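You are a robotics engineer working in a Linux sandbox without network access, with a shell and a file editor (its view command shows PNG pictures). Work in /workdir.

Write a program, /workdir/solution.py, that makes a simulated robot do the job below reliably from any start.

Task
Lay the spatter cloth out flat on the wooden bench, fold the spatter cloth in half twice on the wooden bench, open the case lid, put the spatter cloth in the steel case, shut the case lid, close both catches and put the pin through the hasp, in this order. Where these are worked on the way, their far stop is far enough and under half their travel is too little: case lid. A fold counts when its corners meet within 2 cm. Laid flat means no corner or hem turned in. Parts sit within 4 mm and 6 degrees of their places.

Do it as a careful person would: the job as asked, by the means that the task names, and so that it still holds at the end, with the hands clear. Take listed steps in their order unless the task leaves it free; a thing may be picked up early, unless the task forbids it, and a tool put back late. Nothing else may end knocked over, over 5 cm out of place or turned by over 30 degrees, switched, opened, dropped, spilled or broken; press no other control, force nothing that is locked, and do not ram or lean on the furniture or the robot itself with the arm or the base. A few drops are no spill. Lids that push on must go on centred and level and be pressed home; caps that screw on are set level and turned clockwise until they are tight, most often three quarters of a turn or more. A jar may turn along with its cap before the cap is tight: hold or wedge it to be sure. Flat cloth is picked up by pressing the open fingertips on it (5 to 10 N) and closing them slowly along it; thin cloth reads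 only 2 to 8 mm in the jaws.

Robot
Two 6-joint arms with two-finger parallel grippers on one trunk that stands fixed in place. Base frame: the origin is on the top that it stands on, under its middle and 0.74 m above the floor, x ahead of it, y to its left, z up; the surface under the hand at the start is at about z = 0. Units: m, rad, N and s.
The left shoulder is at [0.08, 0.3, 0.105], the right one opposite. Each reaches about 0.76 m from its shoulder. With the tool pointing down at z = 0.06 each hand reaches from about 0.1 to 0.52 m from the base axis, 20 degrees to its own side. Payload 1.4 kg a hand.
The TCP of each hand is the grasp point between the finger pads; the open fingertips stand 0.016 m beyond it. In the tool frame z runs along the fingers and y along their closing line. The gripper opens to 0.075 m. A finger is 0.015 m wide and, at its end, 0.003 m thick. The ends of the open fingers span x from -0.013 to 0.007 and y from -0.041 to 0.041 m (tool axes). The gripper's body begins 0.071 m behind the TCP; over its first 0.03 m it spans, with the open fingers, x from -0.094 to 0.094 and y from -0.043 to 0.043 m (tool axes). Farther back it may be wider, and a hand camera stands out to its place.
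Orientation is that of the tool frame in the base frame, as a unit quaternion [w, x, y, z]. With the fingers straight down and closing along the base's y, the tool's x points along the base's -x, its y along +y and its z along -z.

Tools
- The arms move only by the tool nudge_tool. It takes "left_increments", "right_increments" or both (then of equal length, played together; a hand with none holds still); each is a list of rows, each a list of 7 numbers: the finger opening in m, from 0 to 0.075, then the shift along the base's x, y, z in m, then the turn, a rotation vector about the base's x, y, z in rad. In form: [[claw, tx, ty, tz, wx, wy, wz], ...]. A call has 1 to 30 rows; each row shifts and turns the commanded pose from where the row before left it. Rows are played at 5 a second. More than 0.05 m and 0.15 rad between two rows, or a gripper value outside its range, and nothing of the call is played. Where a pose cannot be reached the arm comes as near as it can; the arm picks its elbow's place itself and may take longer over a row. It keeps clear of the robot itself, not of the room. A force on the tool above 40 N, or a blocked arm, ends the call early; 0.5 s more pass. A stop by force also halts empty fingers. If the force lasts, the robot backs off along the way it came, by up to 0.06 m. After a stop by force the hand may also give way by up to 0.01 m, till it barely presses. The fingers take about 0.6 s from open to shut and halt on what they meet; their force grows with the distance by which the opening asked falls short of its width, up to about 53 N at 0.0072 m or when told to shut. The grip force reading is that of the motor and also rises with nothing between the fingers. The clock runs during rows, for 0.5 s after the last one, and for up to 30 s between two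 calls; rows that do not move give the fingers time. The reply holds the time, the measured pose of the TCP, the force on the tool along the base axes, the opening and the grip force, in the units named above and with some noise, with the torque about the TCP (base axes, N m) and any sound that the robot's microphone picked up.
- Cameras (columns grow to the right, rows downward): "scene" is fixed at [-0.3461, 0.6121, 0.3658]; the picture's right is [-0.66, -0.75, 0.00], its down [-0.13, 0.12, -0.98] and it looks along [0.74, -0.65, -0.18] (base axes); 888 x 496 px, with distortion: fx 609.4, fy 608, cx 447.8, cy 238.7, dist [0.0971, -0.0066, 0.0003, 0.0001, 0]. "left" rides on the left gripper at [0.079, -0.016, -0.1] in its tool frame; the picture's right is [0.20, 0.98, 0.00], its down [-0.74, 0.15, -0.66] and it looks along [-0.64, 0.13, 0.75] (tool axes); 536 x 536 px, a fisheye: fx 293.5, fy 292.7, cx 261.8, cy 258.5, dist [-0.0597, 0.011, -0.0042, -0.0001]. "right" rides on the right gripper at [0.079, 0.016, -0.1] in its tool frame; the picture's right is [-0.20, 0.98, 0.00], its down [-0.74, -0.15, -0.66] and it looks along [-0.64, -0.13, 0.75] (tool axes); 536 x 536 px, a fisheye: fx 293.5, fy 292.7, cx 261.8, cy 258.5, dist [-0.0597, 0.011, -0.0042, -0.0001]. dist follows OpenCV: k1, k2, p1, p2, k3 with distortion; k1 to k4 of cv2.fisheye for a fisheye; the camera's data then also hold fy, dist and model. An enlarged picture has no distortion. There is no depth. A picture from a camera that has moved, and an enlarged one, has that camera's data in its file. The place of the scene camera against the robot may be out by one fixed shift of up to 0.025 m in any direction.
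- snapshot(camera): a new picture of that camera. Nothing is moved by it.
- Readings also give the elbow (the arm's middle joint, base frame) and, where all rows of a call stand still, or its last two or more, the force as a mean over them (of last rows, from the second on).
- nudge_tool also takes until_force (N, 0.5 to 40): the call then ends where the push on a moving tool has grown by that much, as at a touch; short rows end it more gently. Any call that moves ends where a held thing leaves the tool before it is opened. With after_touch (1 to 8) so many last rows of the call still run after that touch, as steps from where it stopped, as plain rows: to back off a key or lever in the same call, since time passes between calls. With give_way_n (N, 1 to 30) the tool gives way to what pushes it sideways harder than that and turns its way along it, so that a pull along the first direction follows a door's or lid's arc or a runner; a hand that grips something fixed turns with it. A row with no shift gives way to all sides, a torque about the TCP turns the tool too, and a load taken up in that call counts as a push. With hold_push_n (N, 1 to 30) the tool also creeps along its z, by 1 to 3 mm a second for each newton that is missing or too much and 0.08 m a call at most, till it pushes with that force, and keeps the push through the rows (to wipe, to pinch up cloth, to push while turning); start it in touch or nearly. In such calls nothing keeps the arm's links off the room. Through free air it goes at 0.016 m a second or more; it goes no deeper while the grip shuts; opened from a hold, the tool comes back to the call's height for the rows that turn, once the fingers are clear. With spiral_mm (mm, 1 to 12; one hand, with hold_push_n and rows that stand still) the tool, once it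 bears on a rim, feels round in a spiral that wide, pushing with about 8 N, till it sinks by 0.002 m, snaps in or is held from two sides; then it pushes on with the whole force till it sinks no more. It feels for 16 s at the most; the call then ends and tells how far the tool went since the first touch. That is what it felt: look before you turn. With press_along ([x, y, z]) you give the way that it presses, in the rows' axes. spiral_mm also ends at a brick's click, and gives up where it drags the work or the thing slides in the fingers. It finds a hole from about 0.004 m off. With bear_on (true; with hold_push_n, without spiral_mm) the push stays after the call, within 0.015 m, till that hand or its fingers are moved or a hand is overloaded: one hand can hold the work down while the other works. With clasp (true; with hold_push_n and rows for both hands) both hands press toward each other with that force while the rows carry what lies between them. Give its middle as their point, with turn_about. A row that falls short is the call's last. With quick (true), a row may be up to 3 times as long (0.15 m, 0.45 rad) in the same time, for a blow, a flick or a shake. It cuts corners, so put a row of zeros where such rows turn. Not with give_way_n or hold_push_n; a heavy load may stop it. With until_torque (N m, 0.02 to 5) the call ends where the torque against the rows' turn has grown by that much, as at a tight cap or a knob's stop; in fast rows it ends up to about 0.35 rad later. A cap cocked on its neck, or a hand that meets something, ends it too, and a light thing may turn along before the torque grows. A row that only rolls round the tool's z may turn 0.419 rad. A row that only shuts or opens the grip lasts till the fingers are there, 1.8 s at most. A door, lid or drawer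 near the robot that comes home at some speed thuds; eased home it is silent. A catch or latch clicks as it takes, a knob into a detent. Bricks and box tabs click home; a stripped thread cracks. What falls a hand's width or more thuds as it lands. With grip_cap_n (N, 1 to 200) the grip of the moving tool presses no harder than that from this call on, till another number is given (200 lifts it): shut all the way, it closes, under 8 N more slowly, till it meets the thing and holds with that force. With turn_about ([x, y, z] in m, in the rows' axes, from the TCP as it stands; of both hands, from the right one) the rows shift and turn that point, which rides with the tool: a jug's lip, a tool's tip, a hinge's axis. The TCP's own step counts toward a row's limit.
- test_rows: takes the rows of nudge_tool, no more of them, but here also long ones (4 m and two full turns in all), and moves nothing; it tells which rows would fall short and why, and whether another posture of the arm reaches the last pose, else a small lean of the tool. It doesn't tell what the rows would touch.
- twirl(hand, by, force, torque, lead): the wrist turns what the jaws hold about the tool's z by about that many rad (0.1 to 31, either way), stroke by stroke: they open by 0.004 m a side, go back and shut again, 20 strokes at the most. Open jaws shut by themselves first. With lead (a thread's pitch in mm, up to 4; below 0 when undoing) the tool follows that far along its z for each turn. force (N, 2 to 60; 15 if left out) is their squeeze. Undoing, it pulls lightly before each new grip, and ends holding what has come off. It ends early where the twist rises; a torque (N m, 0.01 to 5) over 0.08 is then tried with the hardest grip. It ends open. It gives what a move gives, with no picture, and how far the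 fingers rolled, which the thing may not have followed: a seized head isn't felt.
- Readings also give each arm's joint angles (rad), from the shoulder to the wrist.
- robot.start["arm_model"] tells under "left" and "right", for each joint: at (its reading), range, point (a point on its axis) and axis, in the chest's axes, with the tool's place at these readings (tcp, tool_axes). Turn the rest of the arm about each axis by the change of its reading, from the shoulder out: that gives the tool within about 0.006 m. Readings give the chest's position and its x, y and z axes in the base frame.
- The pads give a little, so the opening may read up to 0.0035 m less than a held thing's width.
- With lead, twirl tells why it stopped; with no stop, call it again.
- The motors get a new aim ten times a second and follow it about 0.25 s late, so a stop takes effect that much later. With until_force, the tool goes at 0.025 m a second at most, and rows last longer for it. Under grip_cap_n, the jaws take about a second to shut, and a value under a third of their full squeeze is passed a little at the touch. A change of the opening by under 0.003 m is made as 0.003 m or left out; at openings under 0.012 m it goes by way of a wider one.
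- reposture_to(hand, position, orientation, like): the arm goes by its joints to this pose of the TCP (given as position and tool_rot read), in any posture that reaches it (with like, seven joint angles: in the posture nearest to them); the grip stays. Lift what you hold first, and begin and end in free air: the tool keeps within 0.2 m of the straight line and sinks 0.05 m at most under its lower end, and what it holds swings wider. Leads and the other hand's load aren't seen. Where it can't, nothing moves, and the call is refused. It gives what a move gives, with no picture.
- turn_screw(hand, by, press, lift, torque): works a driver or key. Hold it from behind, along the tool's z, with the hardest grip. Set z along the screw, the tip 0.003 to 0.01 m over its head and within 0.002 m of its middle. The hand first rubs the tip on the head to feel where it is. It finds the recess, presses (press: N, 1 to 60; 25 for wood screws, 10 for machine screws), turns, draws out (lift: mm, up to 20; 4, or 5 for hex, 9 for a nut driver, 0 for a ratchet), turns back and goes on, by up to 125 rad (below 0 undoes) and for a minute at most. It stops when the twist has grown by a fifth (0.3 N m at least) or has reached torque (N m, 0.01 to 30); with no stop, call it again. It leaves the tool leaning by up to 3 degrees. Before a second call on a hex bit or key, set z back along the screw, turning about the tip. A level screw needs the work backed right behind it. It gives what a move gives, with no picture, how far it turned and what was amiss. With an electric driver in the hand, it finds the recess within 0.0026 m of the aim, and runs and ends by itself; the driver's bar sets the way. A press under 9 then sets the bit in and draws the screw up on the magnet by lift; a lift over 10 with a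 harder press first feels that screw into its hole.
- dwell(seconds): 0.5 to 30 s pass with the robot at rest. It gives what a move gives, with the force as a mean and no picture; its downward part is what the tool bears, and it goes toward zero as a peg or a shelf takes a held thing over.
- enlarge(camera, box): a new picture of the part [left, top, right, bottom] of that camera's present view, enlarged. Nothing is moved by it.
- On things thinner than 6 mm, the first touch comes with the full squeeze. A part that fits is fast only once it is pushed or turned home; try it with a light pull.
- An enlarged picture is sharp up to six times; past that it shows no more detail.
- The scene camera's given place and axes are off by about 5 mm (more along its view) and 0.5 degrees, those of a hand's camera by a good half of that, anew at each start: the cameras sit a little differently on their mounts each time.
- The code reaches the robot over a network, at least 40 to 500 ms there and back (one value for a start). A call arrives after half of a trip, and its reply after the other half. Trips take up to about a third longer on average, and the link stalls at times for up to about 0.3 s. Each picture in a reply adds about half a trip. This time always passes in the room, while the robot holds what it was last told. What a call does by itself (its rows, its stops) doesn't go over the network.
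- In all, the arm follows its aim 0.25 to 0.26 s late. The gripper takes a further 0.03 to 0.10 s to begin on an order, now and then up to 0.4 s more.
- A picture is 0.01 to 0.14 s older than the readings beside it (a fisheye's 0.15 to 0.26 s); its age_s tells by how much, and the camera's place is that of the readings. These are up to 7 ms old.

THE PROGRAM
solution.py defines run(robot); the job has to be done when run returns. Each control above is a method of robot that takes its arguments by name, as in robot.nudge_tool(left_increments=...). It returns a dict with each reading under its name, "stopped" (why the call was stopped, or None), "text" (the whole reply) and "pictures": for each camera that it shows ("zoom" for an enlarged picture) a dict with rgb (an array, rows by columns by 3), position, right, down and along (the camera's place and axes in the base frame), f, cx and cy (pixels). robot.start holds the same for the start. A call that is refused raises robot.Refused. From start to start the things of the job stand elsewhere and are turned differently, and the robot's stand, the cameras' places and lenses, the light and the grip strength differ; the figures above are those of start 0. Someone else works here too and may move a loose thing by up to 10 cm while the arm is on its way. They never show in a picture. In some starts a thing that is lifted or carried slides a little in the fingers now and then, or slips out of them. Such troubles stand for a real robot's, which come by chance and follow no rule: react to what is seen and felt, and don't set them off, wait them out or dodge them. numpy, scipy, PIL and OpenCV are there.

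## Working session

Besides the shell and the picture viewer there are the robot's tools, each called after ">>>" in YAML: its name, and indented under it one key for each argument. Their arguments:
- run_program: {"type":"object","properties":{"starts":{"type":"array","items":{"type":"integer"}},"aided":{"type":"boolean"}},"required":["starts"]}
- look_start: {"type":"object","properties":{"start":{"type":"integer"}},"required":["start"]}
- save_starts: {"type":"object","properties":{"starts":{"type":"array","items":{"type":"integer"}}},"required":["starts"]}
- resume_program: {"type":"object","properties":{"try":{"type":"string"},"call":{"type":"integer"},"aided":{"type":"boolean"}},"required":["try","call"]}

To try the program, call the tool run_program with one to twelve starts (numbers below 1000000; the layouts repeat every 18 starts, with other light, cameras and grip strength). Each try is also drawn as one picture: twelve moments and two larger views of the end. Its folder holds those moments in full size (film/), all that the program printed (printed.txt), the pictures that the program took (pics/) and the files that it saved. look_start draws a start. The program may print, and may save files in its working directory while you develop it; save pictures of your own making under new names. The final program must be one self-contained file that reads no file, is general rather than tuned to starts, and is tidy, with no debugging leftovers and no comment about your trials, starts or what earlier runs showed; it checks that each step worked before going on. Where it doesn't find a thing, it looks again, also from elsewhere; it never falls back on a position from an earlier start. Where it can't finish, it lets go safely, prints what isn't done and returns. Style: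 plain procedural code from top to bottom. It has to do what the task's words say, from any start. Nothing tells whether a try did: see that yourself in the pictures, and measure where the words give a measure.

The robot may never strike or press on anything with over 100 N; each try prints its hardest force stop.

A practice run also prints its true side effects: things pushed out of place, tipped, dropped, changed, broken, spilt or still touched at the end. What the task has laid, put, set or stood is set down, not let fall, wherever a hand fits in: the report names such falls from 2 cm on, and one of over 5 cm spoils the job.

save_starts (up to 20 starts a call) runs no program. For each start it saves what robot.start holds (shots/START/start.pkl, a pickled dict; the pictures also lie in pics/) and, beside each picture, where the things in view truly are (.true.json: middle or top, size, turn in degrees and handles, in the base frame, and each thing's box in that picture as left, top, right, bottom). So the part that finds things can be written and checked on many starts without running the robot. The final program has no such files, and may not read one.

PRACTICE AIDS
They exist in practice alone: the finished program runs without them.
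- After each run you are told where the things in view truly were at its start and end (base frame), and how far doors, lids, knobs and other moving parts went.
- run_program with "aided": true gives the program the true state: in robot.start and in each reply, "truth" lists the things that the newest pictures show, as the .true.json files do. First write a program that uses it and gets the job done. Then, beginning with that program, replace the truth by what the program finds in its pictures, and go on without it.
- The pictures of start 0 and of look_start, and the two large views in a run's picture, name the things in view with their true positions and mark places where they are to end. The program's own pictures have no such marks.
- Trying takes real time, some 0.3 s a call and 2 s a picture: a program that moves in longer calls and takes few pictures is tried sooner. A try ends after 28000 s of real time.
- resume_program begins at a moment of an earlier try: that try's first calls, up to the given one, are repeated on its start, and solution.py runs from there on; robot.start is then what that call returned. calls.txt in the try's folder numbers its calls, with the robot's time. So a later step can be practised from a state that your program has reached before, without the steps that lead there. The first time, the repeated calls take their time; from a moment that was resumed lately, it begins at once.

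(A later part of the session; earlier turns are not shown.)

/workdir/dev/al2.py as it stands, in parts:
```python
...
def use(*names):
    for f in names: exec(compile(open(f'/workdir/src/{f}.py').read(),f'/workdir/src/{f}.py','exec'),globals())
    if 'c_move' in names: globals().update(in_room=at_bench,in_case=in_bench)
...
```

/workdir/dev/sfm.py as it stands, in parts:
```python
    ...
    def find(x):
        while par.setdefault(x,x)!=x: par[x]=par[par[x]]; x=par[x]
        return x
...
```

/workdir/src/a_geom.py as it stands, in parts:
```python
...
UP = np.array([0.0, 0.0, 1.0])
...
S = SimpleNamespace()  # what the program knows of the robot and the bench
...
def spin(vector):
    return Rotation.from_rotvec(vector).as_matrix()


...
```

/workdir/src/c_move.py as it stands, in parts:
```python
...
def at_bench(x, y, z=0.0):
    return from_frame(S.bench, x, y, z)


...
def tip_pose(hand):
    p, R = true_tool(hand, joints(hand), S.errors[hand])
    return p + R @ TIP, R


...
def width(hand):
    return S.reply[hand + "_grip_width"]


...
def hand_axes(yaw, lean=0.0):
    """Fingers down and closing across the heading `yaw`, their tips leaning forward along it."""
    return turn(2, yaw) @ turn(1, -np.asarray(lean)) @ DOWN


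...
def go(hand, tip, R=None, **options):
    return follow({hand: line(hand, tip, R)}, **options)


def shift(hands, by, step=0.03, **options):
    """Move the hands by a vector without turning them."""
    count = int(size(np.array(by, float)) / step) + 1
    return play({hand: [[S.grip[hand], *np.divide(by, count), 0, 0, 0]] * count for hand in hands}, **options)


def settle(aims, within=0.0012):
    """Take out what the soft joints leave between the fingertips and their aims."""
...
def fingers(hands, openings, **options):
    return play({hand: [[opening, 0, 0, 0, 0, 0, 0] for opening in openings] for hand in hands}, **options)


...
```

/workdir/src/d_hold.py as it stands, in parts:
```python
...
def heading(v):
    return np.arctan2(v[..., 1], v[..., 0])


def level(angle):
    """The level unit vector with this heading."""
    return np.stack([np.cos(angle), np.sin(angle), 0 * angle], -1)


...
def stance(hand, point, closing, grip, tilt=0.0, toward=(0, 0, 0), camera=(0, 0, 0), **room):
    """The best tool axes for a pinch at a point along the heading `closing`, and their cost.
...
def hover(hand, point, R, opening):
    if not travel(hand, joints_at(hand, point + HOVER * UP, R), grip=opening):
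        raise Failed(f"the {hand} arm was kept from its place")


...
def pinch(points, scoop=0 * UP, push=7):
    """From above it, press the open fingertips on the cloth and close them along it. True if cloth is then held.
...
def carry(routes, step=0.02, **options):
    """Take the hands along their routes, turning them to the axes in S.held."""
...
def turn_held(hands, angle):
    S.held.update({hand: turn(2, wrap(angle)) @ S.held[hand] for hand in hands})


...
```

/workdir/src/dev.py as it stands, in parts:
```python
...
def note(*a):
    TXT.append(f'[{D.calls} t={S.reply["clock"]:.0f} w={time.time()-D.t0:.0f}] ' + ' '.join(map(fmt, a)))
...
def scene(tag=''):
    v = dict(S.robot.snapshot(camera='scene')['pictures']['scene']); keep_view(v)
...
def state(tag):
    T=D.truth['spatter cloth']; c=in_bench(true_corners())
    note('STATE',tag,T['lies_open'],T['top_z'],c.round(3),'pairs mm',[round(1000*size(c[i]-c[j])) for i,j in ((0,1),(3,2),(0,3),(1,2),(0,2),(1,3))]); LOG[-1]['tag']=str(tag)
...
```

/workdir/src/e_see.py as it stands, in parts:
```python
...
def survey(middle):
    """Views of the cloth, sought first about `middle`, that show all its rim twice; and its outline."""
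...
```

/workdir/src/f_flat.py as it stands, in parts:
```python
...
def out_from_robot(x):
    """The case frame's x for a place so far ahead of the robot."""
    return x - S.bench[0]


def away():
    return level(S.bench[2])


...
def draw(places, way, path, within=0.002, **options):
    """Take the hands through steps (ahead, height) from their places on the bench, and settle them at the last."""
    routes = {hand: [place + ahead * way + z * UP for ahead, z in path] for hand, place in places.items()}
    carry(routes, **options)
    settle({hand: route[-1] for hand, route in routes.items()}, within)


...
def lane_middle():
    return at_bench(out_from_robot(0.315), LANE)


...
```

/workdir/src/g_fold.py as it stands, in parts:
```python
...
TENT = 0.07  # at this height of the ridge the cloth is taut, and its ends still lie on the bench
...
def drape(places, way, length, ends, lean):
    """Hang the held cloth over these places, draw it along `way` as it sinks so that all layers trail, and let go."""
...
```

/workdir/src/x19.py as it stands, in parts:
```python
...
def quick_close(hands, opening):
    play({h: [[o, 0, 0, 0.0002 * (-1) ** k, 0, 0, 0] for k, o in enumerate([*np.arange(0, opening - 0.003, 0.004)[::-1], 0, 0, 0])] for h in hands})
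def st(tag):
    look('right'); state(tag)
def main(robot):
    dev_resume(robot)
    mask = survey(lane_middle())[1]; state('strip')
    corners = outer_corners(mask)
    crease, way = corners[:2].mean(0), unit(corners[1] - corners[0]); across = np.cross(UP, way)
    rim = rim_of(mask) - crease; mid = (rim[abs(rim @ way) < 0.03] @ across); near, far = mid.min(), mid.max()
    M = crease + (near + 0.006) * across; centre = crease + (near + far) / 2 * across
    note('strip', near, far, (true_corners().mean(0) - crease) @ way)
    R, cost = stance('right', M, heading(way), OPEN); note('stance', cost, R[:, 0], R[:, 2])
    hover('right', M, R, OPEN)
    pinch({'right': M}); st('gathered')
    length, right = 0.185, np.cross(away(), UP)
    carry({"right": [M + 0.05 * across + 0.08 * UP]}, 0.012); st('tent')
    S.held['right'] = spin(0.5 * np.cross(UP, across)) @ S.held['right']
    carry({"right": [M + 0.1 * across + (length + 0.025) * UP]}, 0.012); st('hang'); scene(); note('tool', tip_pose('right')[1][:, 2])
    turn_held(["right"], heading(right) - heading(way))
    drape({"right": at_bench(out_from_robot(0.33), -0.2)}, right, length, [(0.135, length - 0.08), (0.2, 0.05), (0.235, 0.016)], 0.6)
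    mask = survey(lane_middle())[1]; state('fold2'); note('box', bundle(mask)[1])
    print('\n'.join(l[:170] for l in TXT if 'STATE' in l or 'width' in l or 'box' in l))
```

View /workdir/dev/a.png

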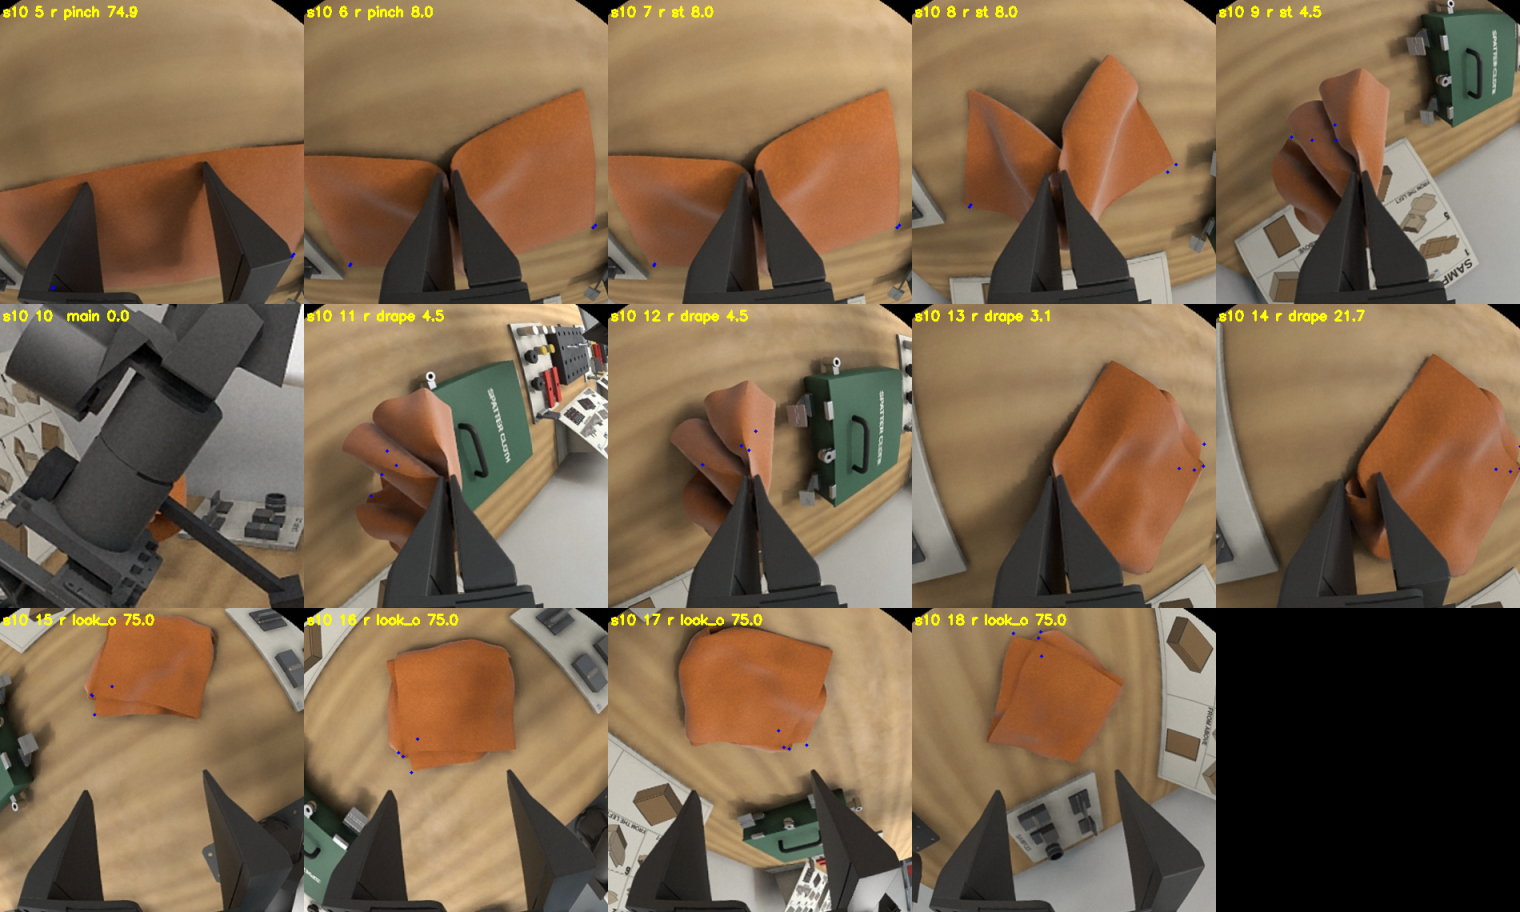

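```bash
cd /workdir
python3 - <<'E'
s=open('src/x19.py').read()
a=s.index("    R, cost = stance('right', M"); b=s.index("    mask = survey(lane_middle())[1]; state('fold2')")
s=s[:a]+'''    R, cost = stance('right', M, heading(way), .055); note('stance', cost, R[:, 0], R[:, 2])
    hover('right', M, R, .055)
    pinch({'right': M}); st('gathered')
    go('right', M + 0.008 * UP)
    for share, opening, z in ((.5, .055, .005), (.88, .055, .0045), (.46, .04, .005)):
        fingers(['right'], [.012, .03]); shift(['right'], .035 * UP)
        p = crease + (near + share * (far - near)) * across
        R = stance('right', p + .006 * UP, heading(way), .05)[0]
        go('right', p + 0.04 * UP, R, grip=opening); go('right', p + (z + .003) * UP); settle({'right': p + z * UP}); st('over')
        quick_close(['right'], opening); S.held['right'] = tip_pose('right')[1]; st('closed'); note('width', width('right'))
    draw({'right': p}, way, [(0, TENT)], 0.003, step=0.012); st('tent'); scene()
    length, right = 0.135, np.cross(away(), UP)
    turn_held(["right"], heading(right) - heading(way))
    carry({"right": [tip_pose("right")[0] * [1, 1, 0] + (length + 0.025) * UP]}, 0.012); st('hang')
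    drape({"right": at_bench(out_from_robot(0.33), -0.21)}, right, length, [(0.135, length - 0.08), (0.175, 0.03), (0.2, 0.016)], 0.6)
'''+s[b:]
s=s.replace("l[:170] for l in TXT if","l.split('[[')[0]+l[l.find('pairs'):][:60] for l in TXT if")
open('src/x19.py','w').write(s)
E
python3 dev/mk.py x19 33
```

```text
(no output)
```

>>> resume_program:
  try: "033_start10"
  call: 154
  aided: true

```text
start 10: the program ran to its end; ended at 398 s after 73 calls; force stops 0; side effects: none; picture: runs/036_start10/film.png
truly, at the start (base frame, m): spatter cloth middle [0.332, -0.211, 0.019], its own corners [[0.383, -0.148, 0.001], [0.397, -0.301, 0.001], [0.374, -0.216, 0.053], [0.266, -0.121, 0.001]], 27% lying open; wooden bench top [0.345, 0.2, 0.0], turned 90.0 degrees; case lid middle [0.42, 0.088, 0.054], turned to -0.0 degrees (shut 0.0, open 102.0); steel case top [0.42, 0.095, 0.004], turned 0.0 degrees; clamp nut middle [0.395, 0.332, 0.022], turned -90.0 degrees; bracket rib middle [0.485, 0.34, 0.041], turned -90.0 degrees; clamp nut middle [0.32, 0.332, 0.022], turned -90.0 degrees; clamp strap middle [0.425, 0.39, 0.025], turned -90.0 degrees; heel pin middle [0.31, 0.39, 0.025], turned -90.0 degrees; stop pin middle [0.25, 0.334, 0.035], turned -90.0 degrees; clamp strap middle [0.425, 0.446, 0.025], turned -90.0 degrees; stop pin middle [0.25, 0.39, 0.035], turned -90.0 degrees; heel pin middle [0.31, 0.446, 0.025], turned -90.0 degrees; tee weld sample middle [0.345, -0.465, 0.022], turned -90.0 degrees; butt weld sample middle [0.26, -0.439, 0.018], turned -90.0 degrees; stop pin middle [0.25, 0.446, 0.035], turned -90.0 degrees
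truly, at the end (base frame, m): spatter cloth middle [0.335, -0.251, 0.005], its own corners [[0.398, -0.17, 0.001], [0.397, -0.169, 0.007], [0.411, -0.187, 0.001], [0.399, -0.175, 0.001]], 26% lying open; wooden bench top [0.345, 0.2, 0.0], turned 90.0 degrees; case lid middle [0.42, 0.088, 0.054], turned to -0.0 degrees (shut 0.0, open 102.0); locking pin middle [0.121, 0.057, 0.008], turned 117.0 degrees; stop pin middle [0.25, 0.334, 0.035], turned -90.0 degrees; stop pin middle [0.25, 0.39, 0.035], turned -90.0 degrees; clamp nut middle [0.32, 0.332, 0.022], turned -90.0 degrees; heel pin middle [0.31, 0.39, 0.025], turned -90.0 degrees; stop pin middle [0.25, 0.446, 0.035], turned -90.0 degrees; heel pin middle [0.31, 0.446, 0.025], turned -90.0 degrees; clamp nut middle [0.395, 0.332, 0.022], turned -90.0 degrees; near case catch middle [0.35, -0.053, 0.03], turned to 50.0 degrees (shut 0.0, open 50.0); butt weld sample middle [0.26, -0.439, 0.018], turned -90.0 degrees; clamp strap middle [0.425, 0.39, 0.025], turned -90.0 degrees; tee weld sample middle [0.345, -0.465, 0.022], turned -90.0 degrees; clamp strap middle [0.425, 0.446, 0.025], turned -90.0 degrees
truly, parts that move: case lid turns from 0 (shut) to 102 (open) degrees: -0 at the start, -0 to -0 on the way, -0 at the end; near case catch turns from 0 (shut) to 50 (open) degrees: 50 at the start, 50 to 50 on the way, 50 at the end; far case catch turns from 0 (shut) to 50 (open) degrees: 50 at the start, 50 to 50 on the way, 50 at the end
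[14 t=306 w=46] STATE strip 0.52 0.014 pairs mm [4.0,5.0,304.0,305.0,307.0,302.0]
[25 t=323 w=101] STATE gathered 0.47 0.039 pairs mm [3.0,4.0,291.0,292.0,294.0,289.0]
[32 t=334 w=134] STATE over 0.47 0.034 pairs mm [3.0,4.0,298.0,299.0,301.0,296.0]
[34 t=339 w=153] STATE closed 0.45 0.038 pairs mm [2.0,3.0,281.0,282.0,283.0,280.0]
[34 t=339 w=153] width 0.00344
[40 t=345 w=169] STATE over 0.46 0.038 pairs mm [2.0,3.0,282.0,283.0,284.0,281.0]
[42 t=350 w=195] STATE closed 0.45 0.038 pairs mm [2.0,3.0,269.0,270.0,271.0,268.0]
[42 t=350 w=195] width 0.00566
[48 t=356 w=212] STATE over 0.47 0.034 pairs mm [2.0,3.0,289.0,290.0,291.0,288.0]
[50 t=360 w=229] STATE closed 0.46 0.035 pairs mm [2.0,3.0,282.0,284.0,284.0,282.0]
[50 t=360 w=229] width 0.00355
[53 t=363 w=244] STATE tent 0.34 0.096 pairs mm [2.0,3.0,208.0,209.0,210.0,207.0]
[56 t=366 w=258] STATE hang 0.08 0.182 pairs mm [8.0,15.0,24.0,43.0,37.0,31.0]
[73 t=398 w=352] STATE fold2 0.26 0.02 pairs mm [6.0,17.0,5.0,24.0,21.0,9.0]
[73 t=398 w=352] box [0.1564,0.1628]]
```

```bash
cd /workdir; cat > dev/half.py <<'E'
import cv2,sys;a=cv2.imread('/workdir/dev/a.png');f=float(sys.argv[1]);cv2.imwrite('/workdir/dev/a.png',cv2.resize(a,None,fx=f,fy=f,interpolation=cv2.INTER_AREA))
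E
FROM=7 N=30 python3 dev/v28.py 6 st,main,drape 36:10 >/dev/null; python3 dev/half.py .85
```

```text
(no output)
```

View /workdir/dev/a.png

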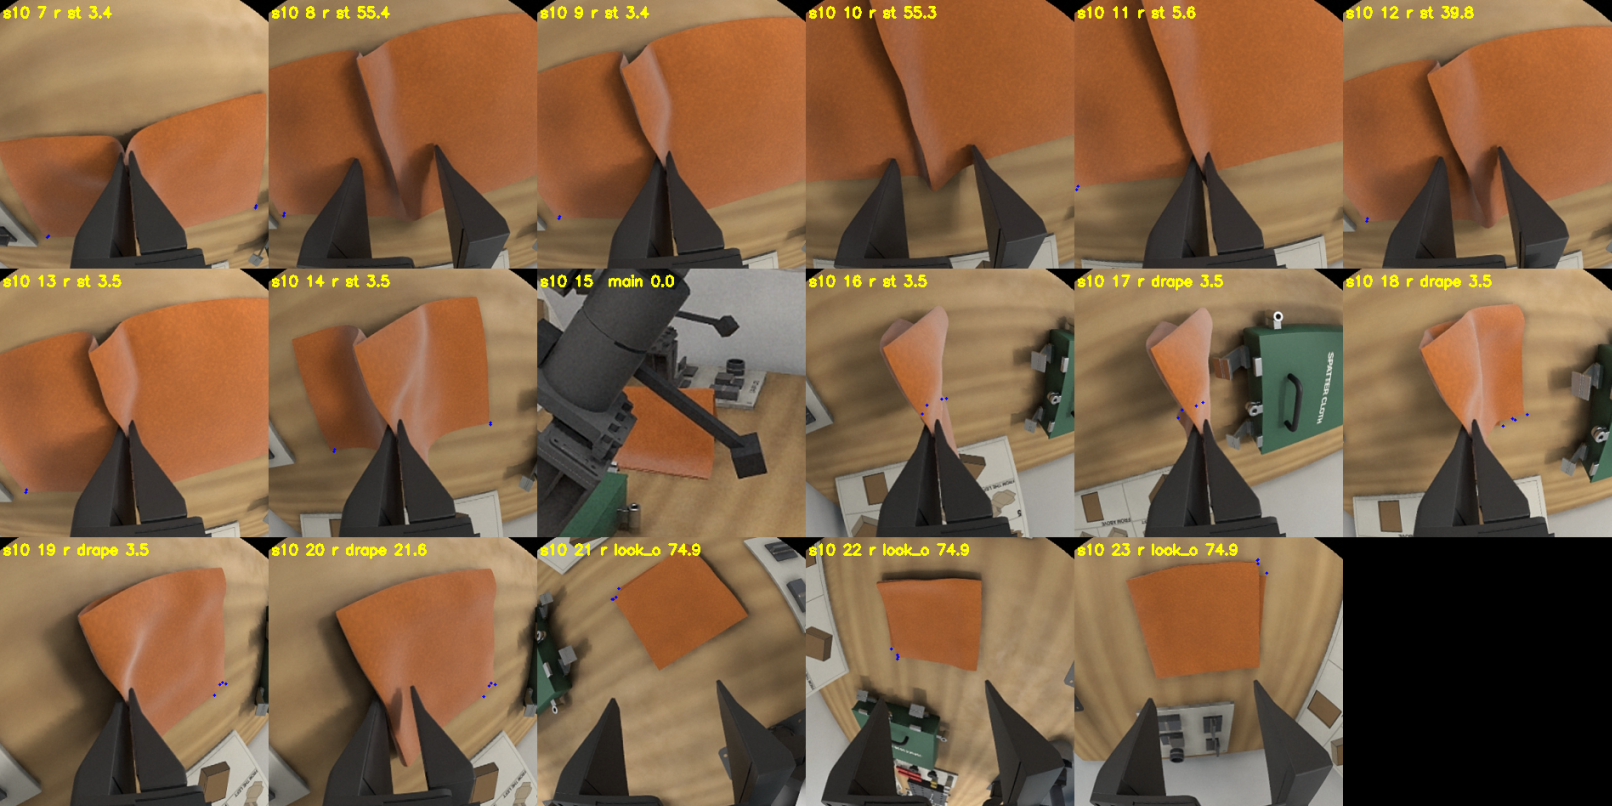

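```bash
cd /workdir; awk '/STATE tent/{f=1} f' runs/036_start10/log.txt | grep -E "view|tip" | sed -E 's/F \[.*M \[[^]]*\]//; s/\[[0-9]+ t=([0-9]+) w=[0-9]+\] +/\1 /' | cut -c1-165 | head -32
```

```text
363 view 15 None _run_code/run/main [[-0.04,-0.229,0.001],[-0.039,-0.23,0.003],[-0.042,-0.439,0.003],[-0.044,-0.437,0.002]] 0.34 0.096
366 carry r 8 tip [-0.1125,-0.3339,0.1598]  w 0.0035 56.8 
366 view 16 right run/main/st [[-0.03,-0.32,0.026],[-0.032,-0.313,0.029],[-0.019,-0.354,0.034],[-0.028,-0.344,0.028]] 0.08 0.182
369 drape/draw/carry r 9 tip [-0.0967,-0.2136,0.1581]  w 0.0035 56.8 
370 drape/draw/settle r 1 tip [-0.0942,-0.21,0.1554]  w 0.0035 56.9 
370 view 17 right run/main/drape [[-0.015,-0.205,0.019],[-0.019,-0.194,0.022],[-0.008,-0.237,0.026],[-0.017,-0.227,0.021]] 0.07 0.177
373 drape/draw/carry r 9 tip [-0.0906,-0.2881,0.1005]  w 0.0035 57.4 
373 view 18 right run/main/drape [[-0.012,-0.24,0.002],[-0.017,-0.223,0.001],[-0.004,-0.258,0.001],[-0.014,-0.244,0.001]] 0.15 0.124
376 drape/draw/carry r 14 tip [-0.0936,-0.4097,0.0153]  w 0.0035 57 
376 view 19 right run/main/drape [[-0.022,-0.265,0.001],[-0.023,-0.265,0.007],[-0.009,-0.282,0.001],[-0.021,-0.27,0.001]] 0.26 0.031
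379 drape/fingers r 4 tip [-0.0936,-0.41,0.0142]  w 0.0216 0.1 
379 view 20 right run/main/drape [[-0.022,-0.265,0.001],[-0.023,-0.264,0.007],[-0.009,-0.282,0.001],[-0.021,-0.27,0.001]] 0.26 0.023
381 drape/carry r 8 tip [-0.0937,-0.4399,0.0882]  w 0.0216 0.2 
382 survey/park/travel l 1 tip [-0.156,0.2303,0.1811]  w 0.0746 0.2 
389 survey/look_over/travel r 28 tip [-0.1997,-0.3112,0.1527]  w 0.0749 0.1 
389 view 21 right main/survey/look_over [[-0.022,-0.265,0.001],[-0.023,-0.264,0.007],[-0.009,-0.282,0.001],[-0.021,-0.27,0.001]] 0.26 0.02
392 survey/look_over/travel r 9 tip [-0.1537,-0.3801,0.1754]  w 0.0749 0.2 
392 view 22 right main/survey/look_over [[-0.022,-0.265,0.001],[-0.023,-0.264,0.007],[-0.009,-0.282,0.001],[-0.021,-0.27,0.001]] 0.26 0.02
398 survey/look_over/travel r 24 tip [-0.1023,-0.347,0.1321]  w 0.0749 0.1 
398 view 23 right main/survey/look_over [[-0.022,-0.265,0.001],[-0.023,-0.264,0.007],[-0.009,-0.282,0.001],[-0.021,-0.27,0.001]] 0.26 0.02
```

```bash
cd /workdir
sed -i 's/(.46, .04, .005)/(.6, .04, .005)/; s/out_from_robot(0.33), -0.21)/out_from_robot(0.35), -0.2)/; s/(0.175, 0.03), (0.2, 0.016)\], 0.6)/(0.175, 0.03), (0.235, 0.014)], 0.6)/' src/x19.py; python3 dev/mk.py x19 33
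```

```text
(no output)
```

>>> resume_program:
  try: "033_start10"
  call: 154
  aided: true

```text
start 10: the program ran to its end; ended at 413 s after 76 calls; force stops 0; side effects: none; picture: runs/037_start10/film.png
truly, at the start (base frame, m): spatter cloth middle [0.332, -0.211, 0.019], its own corners [[0.383, -0.148, 0.001], [0.397, -0.301, 0.001], [0.374, -0.216, 0.053], [0.266, -0.121, 0.001]], 27% lying open; wooden bench top [0.345, 0.2, 0.0], turned 90.0 degrees; case lid middle [0.42, 0.088, 0.054], turned to -0.0 degrees (shut 0.0, open 102.0); steel case top [0.42, 0.095, 0.004], turned 0.0 degrees; clamp nut middle [0.395, 0.332, 0.022], turned -90.0 degrees; bracket rib middle [0.485, 0.34, 0.041], turned -90.0 degrees; clamp nut middle [0.32, 0.332, 0.022], turned -90.0 degrees; clamp strap middle [0.425, 0.39, 0.025], turned -90.0 degrees; heel pin middle [0.31, 0.39, 0.025], turned -90.0 degrees; stop pin middle [0.25, 0.334, 0.035], turned -90.0 degrees; clamp strap middle [0.425, 0.446, 0.025], turned -90.0 degrees; stop pin middle [0.25, 0.39, 0.035], turned -90.0 degrees; heel pin middle [0.31, 0.446, 0.025], turned -90.0 degrees; tee weld sample middle [0.345, -0.465, 0.022], turned -90.0 degrees; butt weld sample middle [0.26, -0.439, 0.018], turned -90.0 degrees; stop pin middle [0.25, 0.446, 0.035], turned -90.0 degrees
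truly, at the end (base frame, m): spatter cloth middle [0.332, -0.256, 0.015], its own corners [[0.302, -0.113, 0.001], [0.401, -0.207, 0.001], [0.392, -0.206, 0.002], [0.339, -0.288, 0.001]], 30% lying open; wooden bench top [0.345, 0.2, 0.0], turned 90.0 degrees; case lid middle [0.42, 0.088, 0.054], turned to -0.0 degrees (shut 0.0, open 102.0); locking pin middle [0.121, 0.057, 0.008], turned 117.0 degrees; stop pin middle [0.25, 0.334, 0.035], turned -90.0 degrees; stop pin middle [0.25, 0.39, 0.035], turned -90.0 degrees; clamp nut middle [0.32, 0.332, 0.022], turned -90.0 degrees; heel pin middle [0.31, 0.39, 0.025], turned -90.0 degrees; stop pin middle [0.25, 0.446, 0.035], turned -90.0 degrees; heel pin middle [0.31, 0.446, 0.025], turned -90.0 degrees; clamp nut middle [0.395, 0.332, 0.022], turned -90.0 degrees; butt weld sample middle [0.26, -0.439, 0.018], turned -90.0 degrees; tee weld sample middle [0.345, -0.465, 0.022], turned -90.0 degrees; clamp strap middle [0.425, 0.39, 0.025], turned -90.0 degrees; near case catch middle [0.35, -0.053, 0.03], turned to 50.0 degrees (shut 0.0, open 50.0); clamp strap middle [0.425, 0.446, 0.025], turned -90.0 degrees
truly, parts that move: case lid turns from 0 (shut) to 102 (open) degrees: -0 at the start, -0 to -0 on the way, -0 at the end; near case catch turns from 0 (shut) to 50 (open) degrees: 50 at the start, 50 to 50 on the way, 50 at the end; far case catch turns from 0 (shut) to 50 (open) degrees: 50 at the start, 50 to 50 on the way, 50 at the end
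[14 t=306 w=47] STATE strip 0.52 0.014 pairs mm [4.0,5.0,304.0,305.0,307.0,302.0]
[25 t=323 w=103] STATE gathered 0.47 0.039 pairs mm [2.0,3.0,300.0,300.0,302.0,298.0]
[32 t=330 w=128] STATE over 0.48 0.033 pairs mm [3.0,3.0,302.0,302.0,304.0,300.0]
[34 t=335 w=151] STATE closed 0.46 0.046 pairs mm [6.0,4.0,291.0,284.0,289.0,286.0]
[34 t=335 w=151] width 0.00255
[40 t=341 w=168] STATE over 0.47 0.036 pairs mm [7.0,4.0,299.0,292.0,298.0,293.0]
[42 t=347 w=193] STATE closed 0.47 0.036 pairs mm [22.0,11.0,294.0,269.0,287.0,276.0]
[42 t=347 w=193] width 0.00222
[48 t=358 w=224] STATE over 0.48 0.035 pairs mm [12.0,11.0,299.0,283.0,293.0,289.0]
[50 t=366 w=257] STATE closed 0.47 0.036 pairs mm [16.0,14.0,300.0,277.0,291.0,286.0]
[50 t=366 w=257] width 0.0022
[54 t=370 w=273] STATE tent 0.43 0.093 pairs mm [61.0,70.0,298.0,188.0,245.0,246.0]
[57 t=373 w=287] STATE hang 0.26 0.18 pairs mm [122.0,129.0,243.0,29.0,151.0,149.0]
[76 t=413 w=380] STATE fold2 0.3 0.051 pairs mm [137.0,98.0,179.0,9.0,129.0,102.0]
[76 t=413 w=380] box [0.2614,0.1442]]
```

```bash
cd /workdir; awk '/STATE tent/{f=1} f' runs/037_start10/log.txt | grep -E "view" | sed -E 's/\[[0-9]+ t=([0-9]+) w=[0-9]+\] +/\1 /' | cut -c1-165 | head -7; FROM=12 N=24 python3 dev/v28.py 6 st,main,drape 37:10 >/dev/null; python3 dev/half.py .85
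```

```text
370 view 15 None _run_code/run/main [[-0.061,-0.181,0.001],[-0.033,-0.235,0.002],[-0.022,-0.423,0.001],[-0.064,-0.479,0.008]] 0.43 0.093
373 view 16 right run/main/st [[-0.084,-0.206,0.001],[-0.029,-0.312,0.028],[-0.019,-0.339,0.029],[-0.084,-0.449,0.008]] 0.26 0.18
377 view 17 right run/main/drape [[-0.096,-0.181,0.001],[-0.018,-0.17,0.029],[-0.01,-0.213,0.025],[-0.074,-0.352,0.007]] 0.18 0.178
380 view 18 right run/main/drape [[-0.096,-0.181,0.001],[-0.024,-0.204,0.001],[-0.028,-0.227,0.001],[-0.074,-0.355,0.008]] 0.18 0.12
385 view 19 right run/main/drape [[-0.118,-0.209,0.001],[-0.021,-0.302,0.001],[-0.029,-0.301,0.002],[-0.081,-0.383,0.001]] 0.29 0.056
387 view 20 right run/main/drape [[-0.118,-0.208,0.001],[-0.02,-0.302,0.001],[-0.029,-0.301,0.002],[-0.081,-0.383,0.001]] 0.3 0.051
397 view 21 right main/survey/look_over [[-0.118,-0.208,0.001],[-0.019,-0.302,0.001],[-0.028,-0.301,0.002],[-0.081,-0.383,0.001]] 0.3 0.051
```

View /workdir/dev/a.png

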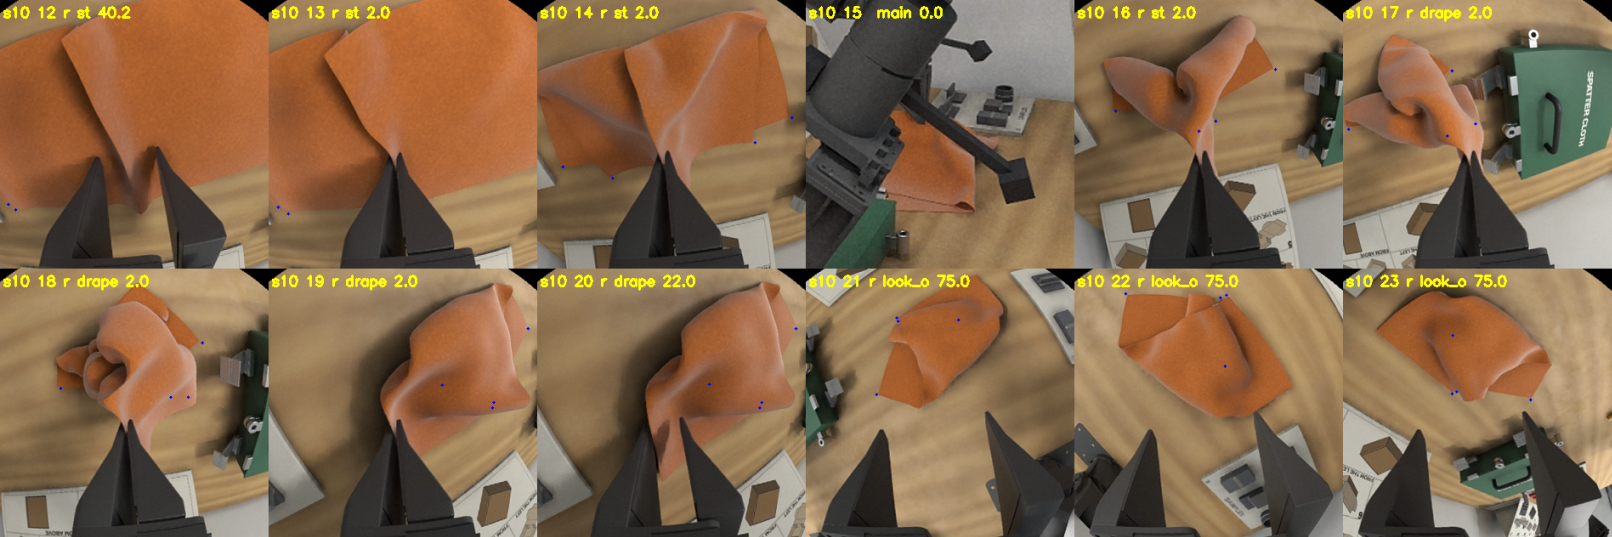

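```bash
cd /workdir; python3 - <<'E'
s=open('src/x19.py').read()
s=s.replace("M, heading(way), .055)","M, heading(way), .068)").replace("hover('right', M, R, .055)","hover('right', M, R, .068)")
s=s.replace("((.5, .055, .005), (.88, .055, .0045), (.6, .04, .005))","((.33, .055, .005), (.62, .055, .005), (.9, .055, .0045), (.58, .04, .005))")
s=s.replace("; st('over')","")
open('src/x19.py','w').write(s)
E
python3 dev/mk.py x19 33
```

```text
(no output)
```

>>> resume_program:
  try: "033_start10"
  call: 154
  aided: true

```text
start 10: the program ran to its end; ended at 411 s after 86 calls; force stops 0; side effects: none; picture: runs/038_start10/film.png
truly, at the start (base frame, m): spatter cloth middle [0.332, -0.211, 0.019], its own corners [[0.383, -0.148, 0.001], [0.397, -0.301, 0.001], [0.374, -0.216, 0.053], [0.266, -0.121, 0.001]], 27% lying open; wooden bench top [0.345, 0.2, 0.0], turned 90.0 degrees; case lid middle [0.42, 0.088, 0.054], turned to -0.0 degrees (shut 0.0, open 102.0); steel case top [0.42, 0.095, 0.004], turned 0.0 degrees; clamp nut middle [0.395, 0.332, 0.022], turned -90.0 degrees; bracket rib middle [0.485, 0.34, 0.041], turned -90.0 degrees; clamp nut middle [0.32, 0.332, 0.022], turned -90.0 degrees; clamp strap middle [0.425, 0.39, 0.025], turned -90.0 degrees; heel pin middle [0.31, 0.39, 0.025], turned -90.0 degrees; stop pin middle [0.25, 0.334, 0.035], turned -90.0 degrees; clamp strap middle [0.425, 0.446, 0.025], turned -90.0 degrees; stop pin middle [0.25, 0.39, 0.035], turned -90.0 degrees; heel pin middle [0.31, 0.446, 0.025], turned -90.0 degrees; tee weld sample middle [0.345, -0.465, 0.022], turned -90.0 degrees; butt weld sample middle [0.26, -0.439, 0.018], turned -90.0 degrees; stop pin middle [0.25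, 0.446, 0.035], turned -90.0 degrees
truly, at the end (base frame, m): spatter cloth middle [0.331, -0.277, 0.005], its own corners [[0.397, -0.198, 0.002], [0.395, -0.198, 0.005], [0.408, -0.215, 0.001], [0.393, -0.2, 0.001]], 27% lying open; wooden bench top [0.345, 0.2, 0.0], turned 90.0 degrees; case lid middle [0.42, 0.088, 0.054], turned to -0.0 degrees (shut 0.0, open 102.0); locking pin middle [0.121, 0.057, 0.008], turned 117.0 degrees; stop pin middle [0.25, 0.334, 0.035], turned -90.0 degrees; stop pin middle [0.25, 0.39, 0.035], turned -90.0 degrees; clamp nut middle [0.32, 0.332, 0.022], turned -90.0 degrees; heel pin middle [0.31, 0.39, 0.025], turned -90.0 degrees; stop pin middle [0.25, 0.446, 0.035], turned -90.0 degrees; butt weld sample middle [0.26, -0.439, 0.018], turned -90.0 degrees; heel pin middle [0.31, 0.446, 0.025], turned -90.0 degrees; clamp nut middle [0.395, 0.332, 0.022], turned -90.0 degrees; tee weld sample middle [0.345, -0.465, 0.022], turned -90.0 degrees; clamp strap middle [0.425, 0.39, 0.025], turned -90.0 degrees; near case catch middle [0.35, -0.053, 0.03], turned to 50.0 degrees (shut 0.0, open 50.0); lap weld sample middle [0.26, -0.502, 0.018], turned -90.0 degrees
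truly, parts that move: case lid turns from 0 (shut) to 102 (open) degrees: -0 at the start, -0 to -0 on the way, -0 at the end; near case catch turns from 0 (shut) to 50 (open) degrees: 50 at the start, 50 to 50 on the way, 50 at the end; far case catch turns from 0 (shut) to 50 (open) degrees: 50 at the start, 50 to 50 on the way, 50 at the end
[14 t=307 w=43] STATE strip 0.52 0.014 pairs mm [4.0,5.0,304.0,305.0,307.0,302.0]
[27 t=326 w=104] STATE gathered 0.47 0.036 pairs mm [4.0,4.0,284.0,284.0,287.0,281.0]
[38 t=339 w=138] STATE closed 0.46 0.035 pairs mm [4.0,4.0,284.0,284.0,286.0,282.0]
[38 t=339 w=138] width 0.00399
[45 t=349 w=167] STATE closed 0.45 0.037 pairs mm [2.0,3.0,273.0,275.0,274.0,274.0]
[45 t=349 w=167] width 0.00355
[52 t=359 w=198] STATE closed 0.45 0.036 pairs mm [2.0,3.0,269.0,271.0,270.0,270.0]
[52 t=359 w=198] width 0.00411
[62 t=371 w=235] STATE closed 0.45 0.036 pairs mm [2.0,3.0,269.0,272.0,271.0,270.0]
[62 t=371 w=235] width 0.00344
[65 t=374 w=250] STATE tent 0.34 0.092 pairs mm [2.0,3.0,198.0,200.0,199.0,199.0]
[68 t=377 w=264] STATE hang 0.08 0.188 pairs mm [6.0,15.0,22.0,35.0,33.0,26.0]
[86 t=411 w=364] STATE fold2 0.27 0.026 pairs mm [4.0,21.0,5.0,22.0,20.0,5.0]
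[86 t=411 w=364] box [0.1603,0.1596]]
```

```bash
cd /workdir; awk '/STATE tent/{f=1} f' runs/038_start10/log.txt | grep -E "view" | sed -E 's/\[[0-9]+ t=([0-9]+) w=[0-9]+\] +/\1 /' | cut -c1-165 | head -7; FROM=8 N=21 NOT=scene python3 dev/v28.py 6 st,main,drape 38:10 >/dev/null; python3 dev/half.py .85
```

```text
374 view 13 None _run_code/run/main [[-0.037,-0.234,0.001],[-0.036,-0.233,0.003],[-0.038,-0.433,0.003],[-0.041,-0.432,0.002]] 0.34 0.092
377 view 14 right run/main/st [[-0.02,-0.316,0.031],[-0.02,-0.313,0.036],[-0.016,-0.348,0.038],[-0.024,-0.338,0.03]] 0.08 0.188
380 view 15 right run/main/drape [[-0.007,-0.193,0.024],[-0.007,-0.19,0.029],[-0.006,-0.223,0.03],[-0.014,-0.214,0.023]] 0.07 0.181
383 view 16 right run/main/drape [[-0.009,-0.226,0.002],[-0.01,-0.219,0.003],[-0.004,-0.247,0.001],[-0.014,-0.228,0.001]] 0.15 0.122
389 view 17 right run/main/drape [[-0.023,-0.293,0.002],[-0.025,-0.294,0.005],[-0.012,-0.31,0.001],[-0.027,-0.295,0.001]] 0.26 0.032
391 view 18 right run/main/drape [[-0.023,-0.293,0.002],[-0.025,-0.293,0.005],[-0.012,-0.31,0.001],[-0.027,-0.295,0.001]] 0.27 0.026
401 view 19 right main/survey/look_over [[-0.023,-0.293,0.002],[-0.025,-0.293,0.005],[-0.012,-0.31,0.001],[-0.027,-0.295,0.001]] 0.27 0.026
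```

View /workdir/dev/a.png

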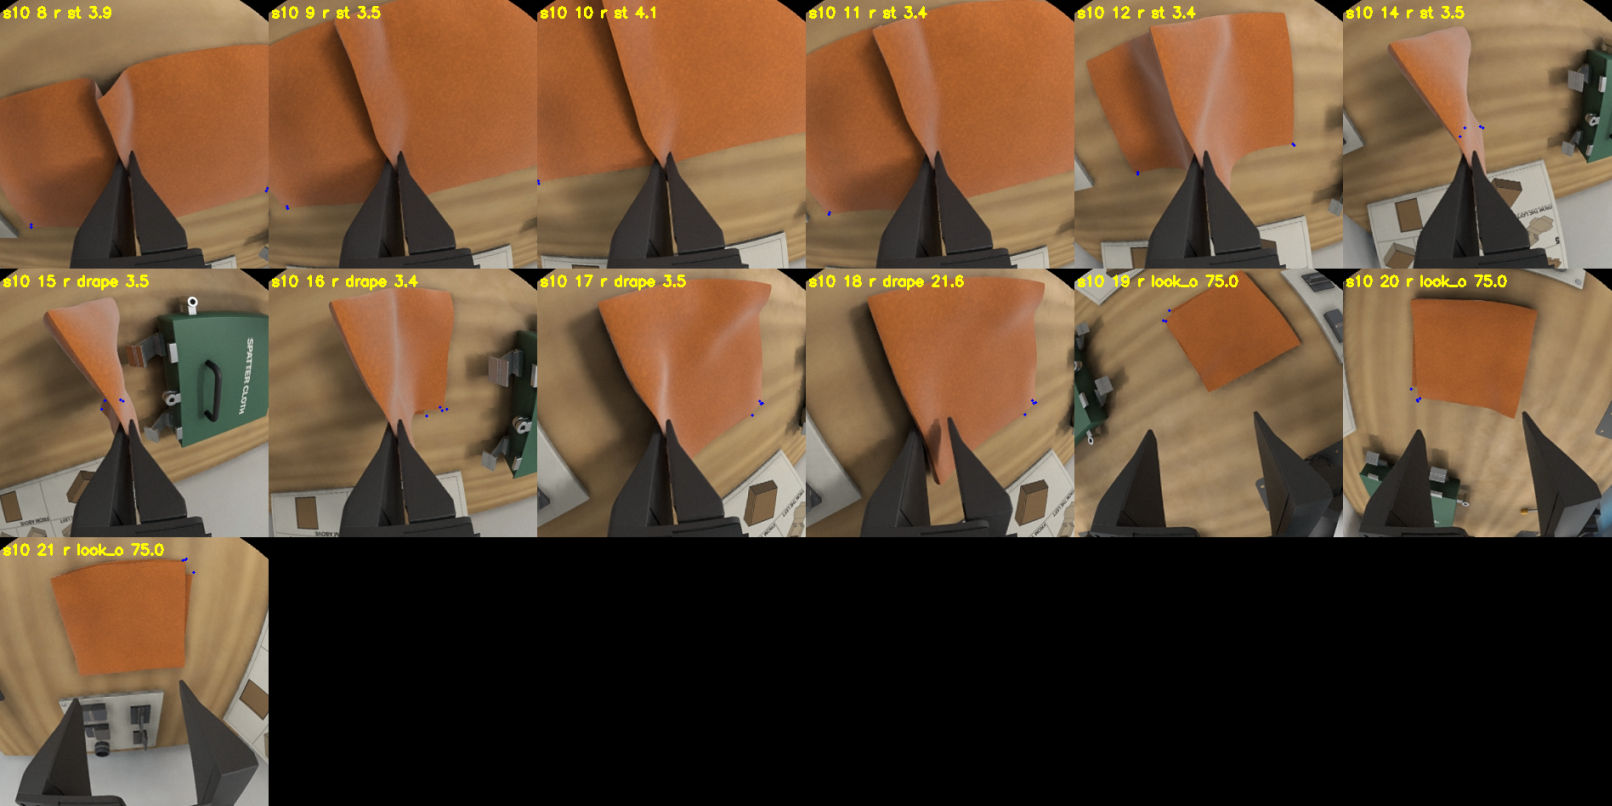

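```bash
cd /workdir
python3 - <<'E'
s=open('src/x19.py').read()
s=s.replace("(.58, .04, .005))","(.55, .034, .012))")
s=s.replace("heading(way), .05)[0]\n","heading(way), .05, .5 * (z > .01))[0]; note('close', R[:, 2])\n")
s=s.replace("    turn_held([\"right\"], heading(right)","    S.held['right'] = spin(-.5 * np.cross(way, UP)) @ S.held['right']; note('held', S.held['right'][:, 2])\n    turn_held([\"right\"], heading(right)")
s=s.replace("(0.235, 0.014)], 0.6)","(0.2, 0.018)], 0.85)")
open('src/x19.py','w').write(s)
E
grep -n "tilt" src/d_hold.py | head -3; python3 dev/mk.py x19 33
python3 - <<'E'
exec(open('/workdir/dev/al2.py').read()); use('b_calib','c_move','d_hold','e_see')
way=np.array([0,-1.,0]); R=spin(.5*level(heading(way)-np.pi/2))@hand_axes(0.,0.); print(R[:,2], (spin(-.5*np.cross(way,UP))@R)[:,2])
E
```

```text
28:def stance(hand, point, closing, grip, tilt=0.0, toward=(0, 0, 0), camera=(0, 0, 0), **room):
31:    The fingertips are level, or by `tilt` the one ahead is higher. If they can, they point down and so far `toward`,
37:    R, cost = spin(tilt * level(closing - np.pi / 2)) @ R[cost < 2], cost[cost < 2]
[ 0.     -0.4794 -0.8776] [ 0. -0. -1.]
```

>>> resume_program:
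  try: "033_start10"
  call: 154
  aided: true

```text
start 10: the program ran to its end; ended at 426 s after 86 calls; force stops 0; side effects: none; picture: runs/039_start10/film.png
truly, at the start (base frame, m): spatter cloth middle [0.332, -0.211, 0.019], its own corners [[0.383, -0.148, 0.001], [0.397, -0.301, 0.001], [0.374, -0.216, 0.053], [0.266, -0.121, 0.001]], 27% lying open; wooden bench top [0.345, 0.2, 0.0], turned 90.0 degrees; case lid middle [0.42, 0.088, 0.054], turned to -0.0 degrees (shut 0.0, open 102.0); steel case top [0.42, 0.095, 0.004], turned 0.0 degrees; clamp nut middle [0.395, 0.332, 0.022], turned -90.0 degrees; bracket rib middle [0.485, 0.34, 0.041], turned -90.0 degrees; clamp nut middle [0.32, 0.332, 0.022], turned -90.0 degrees; clamp strap middle [0.425, 0.39, 0.025], turned -90.0 degrees; heel pin middle [0.31, 0.39, 0.025], turned -90.0 degrees; stop pin middle [0.25, 0.334, 0.035], turned -90.0 degrees; clamp strap middle [0.425, 0.446, 0.025], turned -90.0 degrees; stop pin middle [0.25, 0.39, 0.035], turned -90.0 degrees; heel pin middle [0.31, 0.446, 0.025], turned -90.0 degrees; tee weld sample middle [0.345, -0.465, 0.022], turned -90.0 degrees; butt weld sample middle [0.26, -0.439, 0.018], turned -90.0 degrees; stop pin middle [0.25, 0.446, 0.035], turned -90.0 degrees
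truly, at the end (base frame, m): spatter cloth middle [0.301, -0.241, 0.005], its own corners [[0.361, -0.118, 0.001], [0.362, -0.116, 0.003], [0.363, -0.359, 0.005], [0.361, -0.357, 0.003]], 39% lying open; wooden bench top [0.345, 0.2, 0.0], turned 90.0 degrees; case lid middle [0.42, 0.088, 0.054], turned to -0.0 degrees (shut 0.0, open 102.0); locking pin middle [0.121, 0.057, 0.008], turned 117.0 degrees; stop pin middle [0.25, 0.334, 0.035], turned -90.0 degrees; stop pin middle [0.25, 0.39, 0.035], turned -90.0 degrees; clamp nut middle [0.32, 0.332, 0.022], turned -90.0 degrees; heel pin middle [0.31, 0.39, 0.025], turned -90.0 degrees; stop pin middle [0.25, 0.446, 0.035], turned -90.0 degrees; butt weld sample middle [0.26, -0.439, 0.018], turned -90.0 degrees; heel pin middle [0.31, 0.446, 0.025], turned -90.0 degrees; clamp nut middle [0.395, 0.332, 0.022], turned -90.0 degrees; tee weld sample middle [0.345, -0.465, 0.022], turned -90.0 degrees; clamp strap middle [0.425, 0.39, 0.025], turned -90.0 degrees; lap weld sample middle [0.26, -0.502, 0.018], turned -90.0 degrees; clamp strap middle [0.425, 0.446, 0.025], turned -90.0 degrees
truly, parts that move: case lid turns from 0 (shut) to 102 (open) degrees: -0 at the start, -0 to -0 on the way, -0 at the end; near case catch turns from 0 (shut) to 50 (open) degrees: 50 at the start, 50 to 50 on the way, 50 at the end; far case catch turns from 0 (shut) to 50 (open) degrees: 50 at the start, 50 to 50 on the way, 50 at the end
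[14 t=306 w=40] STATE strip 0.52 0.014 pairs mm [4.0,5.0,304.0,305.0,307.0,302.0]
[27 t=325 w=92] STATE gathered 0.47 0.036 pairs mm [4.0,5.0,286.0,287.0,289.0,284.0]
[38 t=344 w=133] STATE closed 0.4 0.047 pairs mm [2.0,3.0,262.0,263.0,264.0,261.0]
[38 t=344 w=133] width 0.00411
[45 t=354 w=162] STATE closed 0.38 0.049 pairs mm [4.0,3.0,234.0,239.0,235.0,238.0]
[45 t=354 w=162] width 0.00366
[53 t=365 w=190] STATE closed 0.38 0.04 pairs mm [3.0,4.0,230.0,232.0,231.0,231.0]
[53 t=365 w=190] width 0.00433
[61 t=385 w=236] STATE closed 0.39 0.035 pairs mm [3.0,3.0,239.0,243.0,241.0,241.0]
[61 t=385 w=236] width 00
[64 t=388 w=240] STATE tent 0.39 0.035 pairs mm [3.0,3.0,239.0,243.0,241.0,241.0]
[67 t=391 w=245] STATE hang 0.39 0.035 pairs mm [3.0,3.0,239.0,243.0,241.0,241.0]
[86 t=426 w=290] STATE fold2 0.39 0.035 pairs mm [3.0,3.0,239.0,243.0,241.0,241.0]
[86 t=426 w=290] box [0.245,0.1772]]
```

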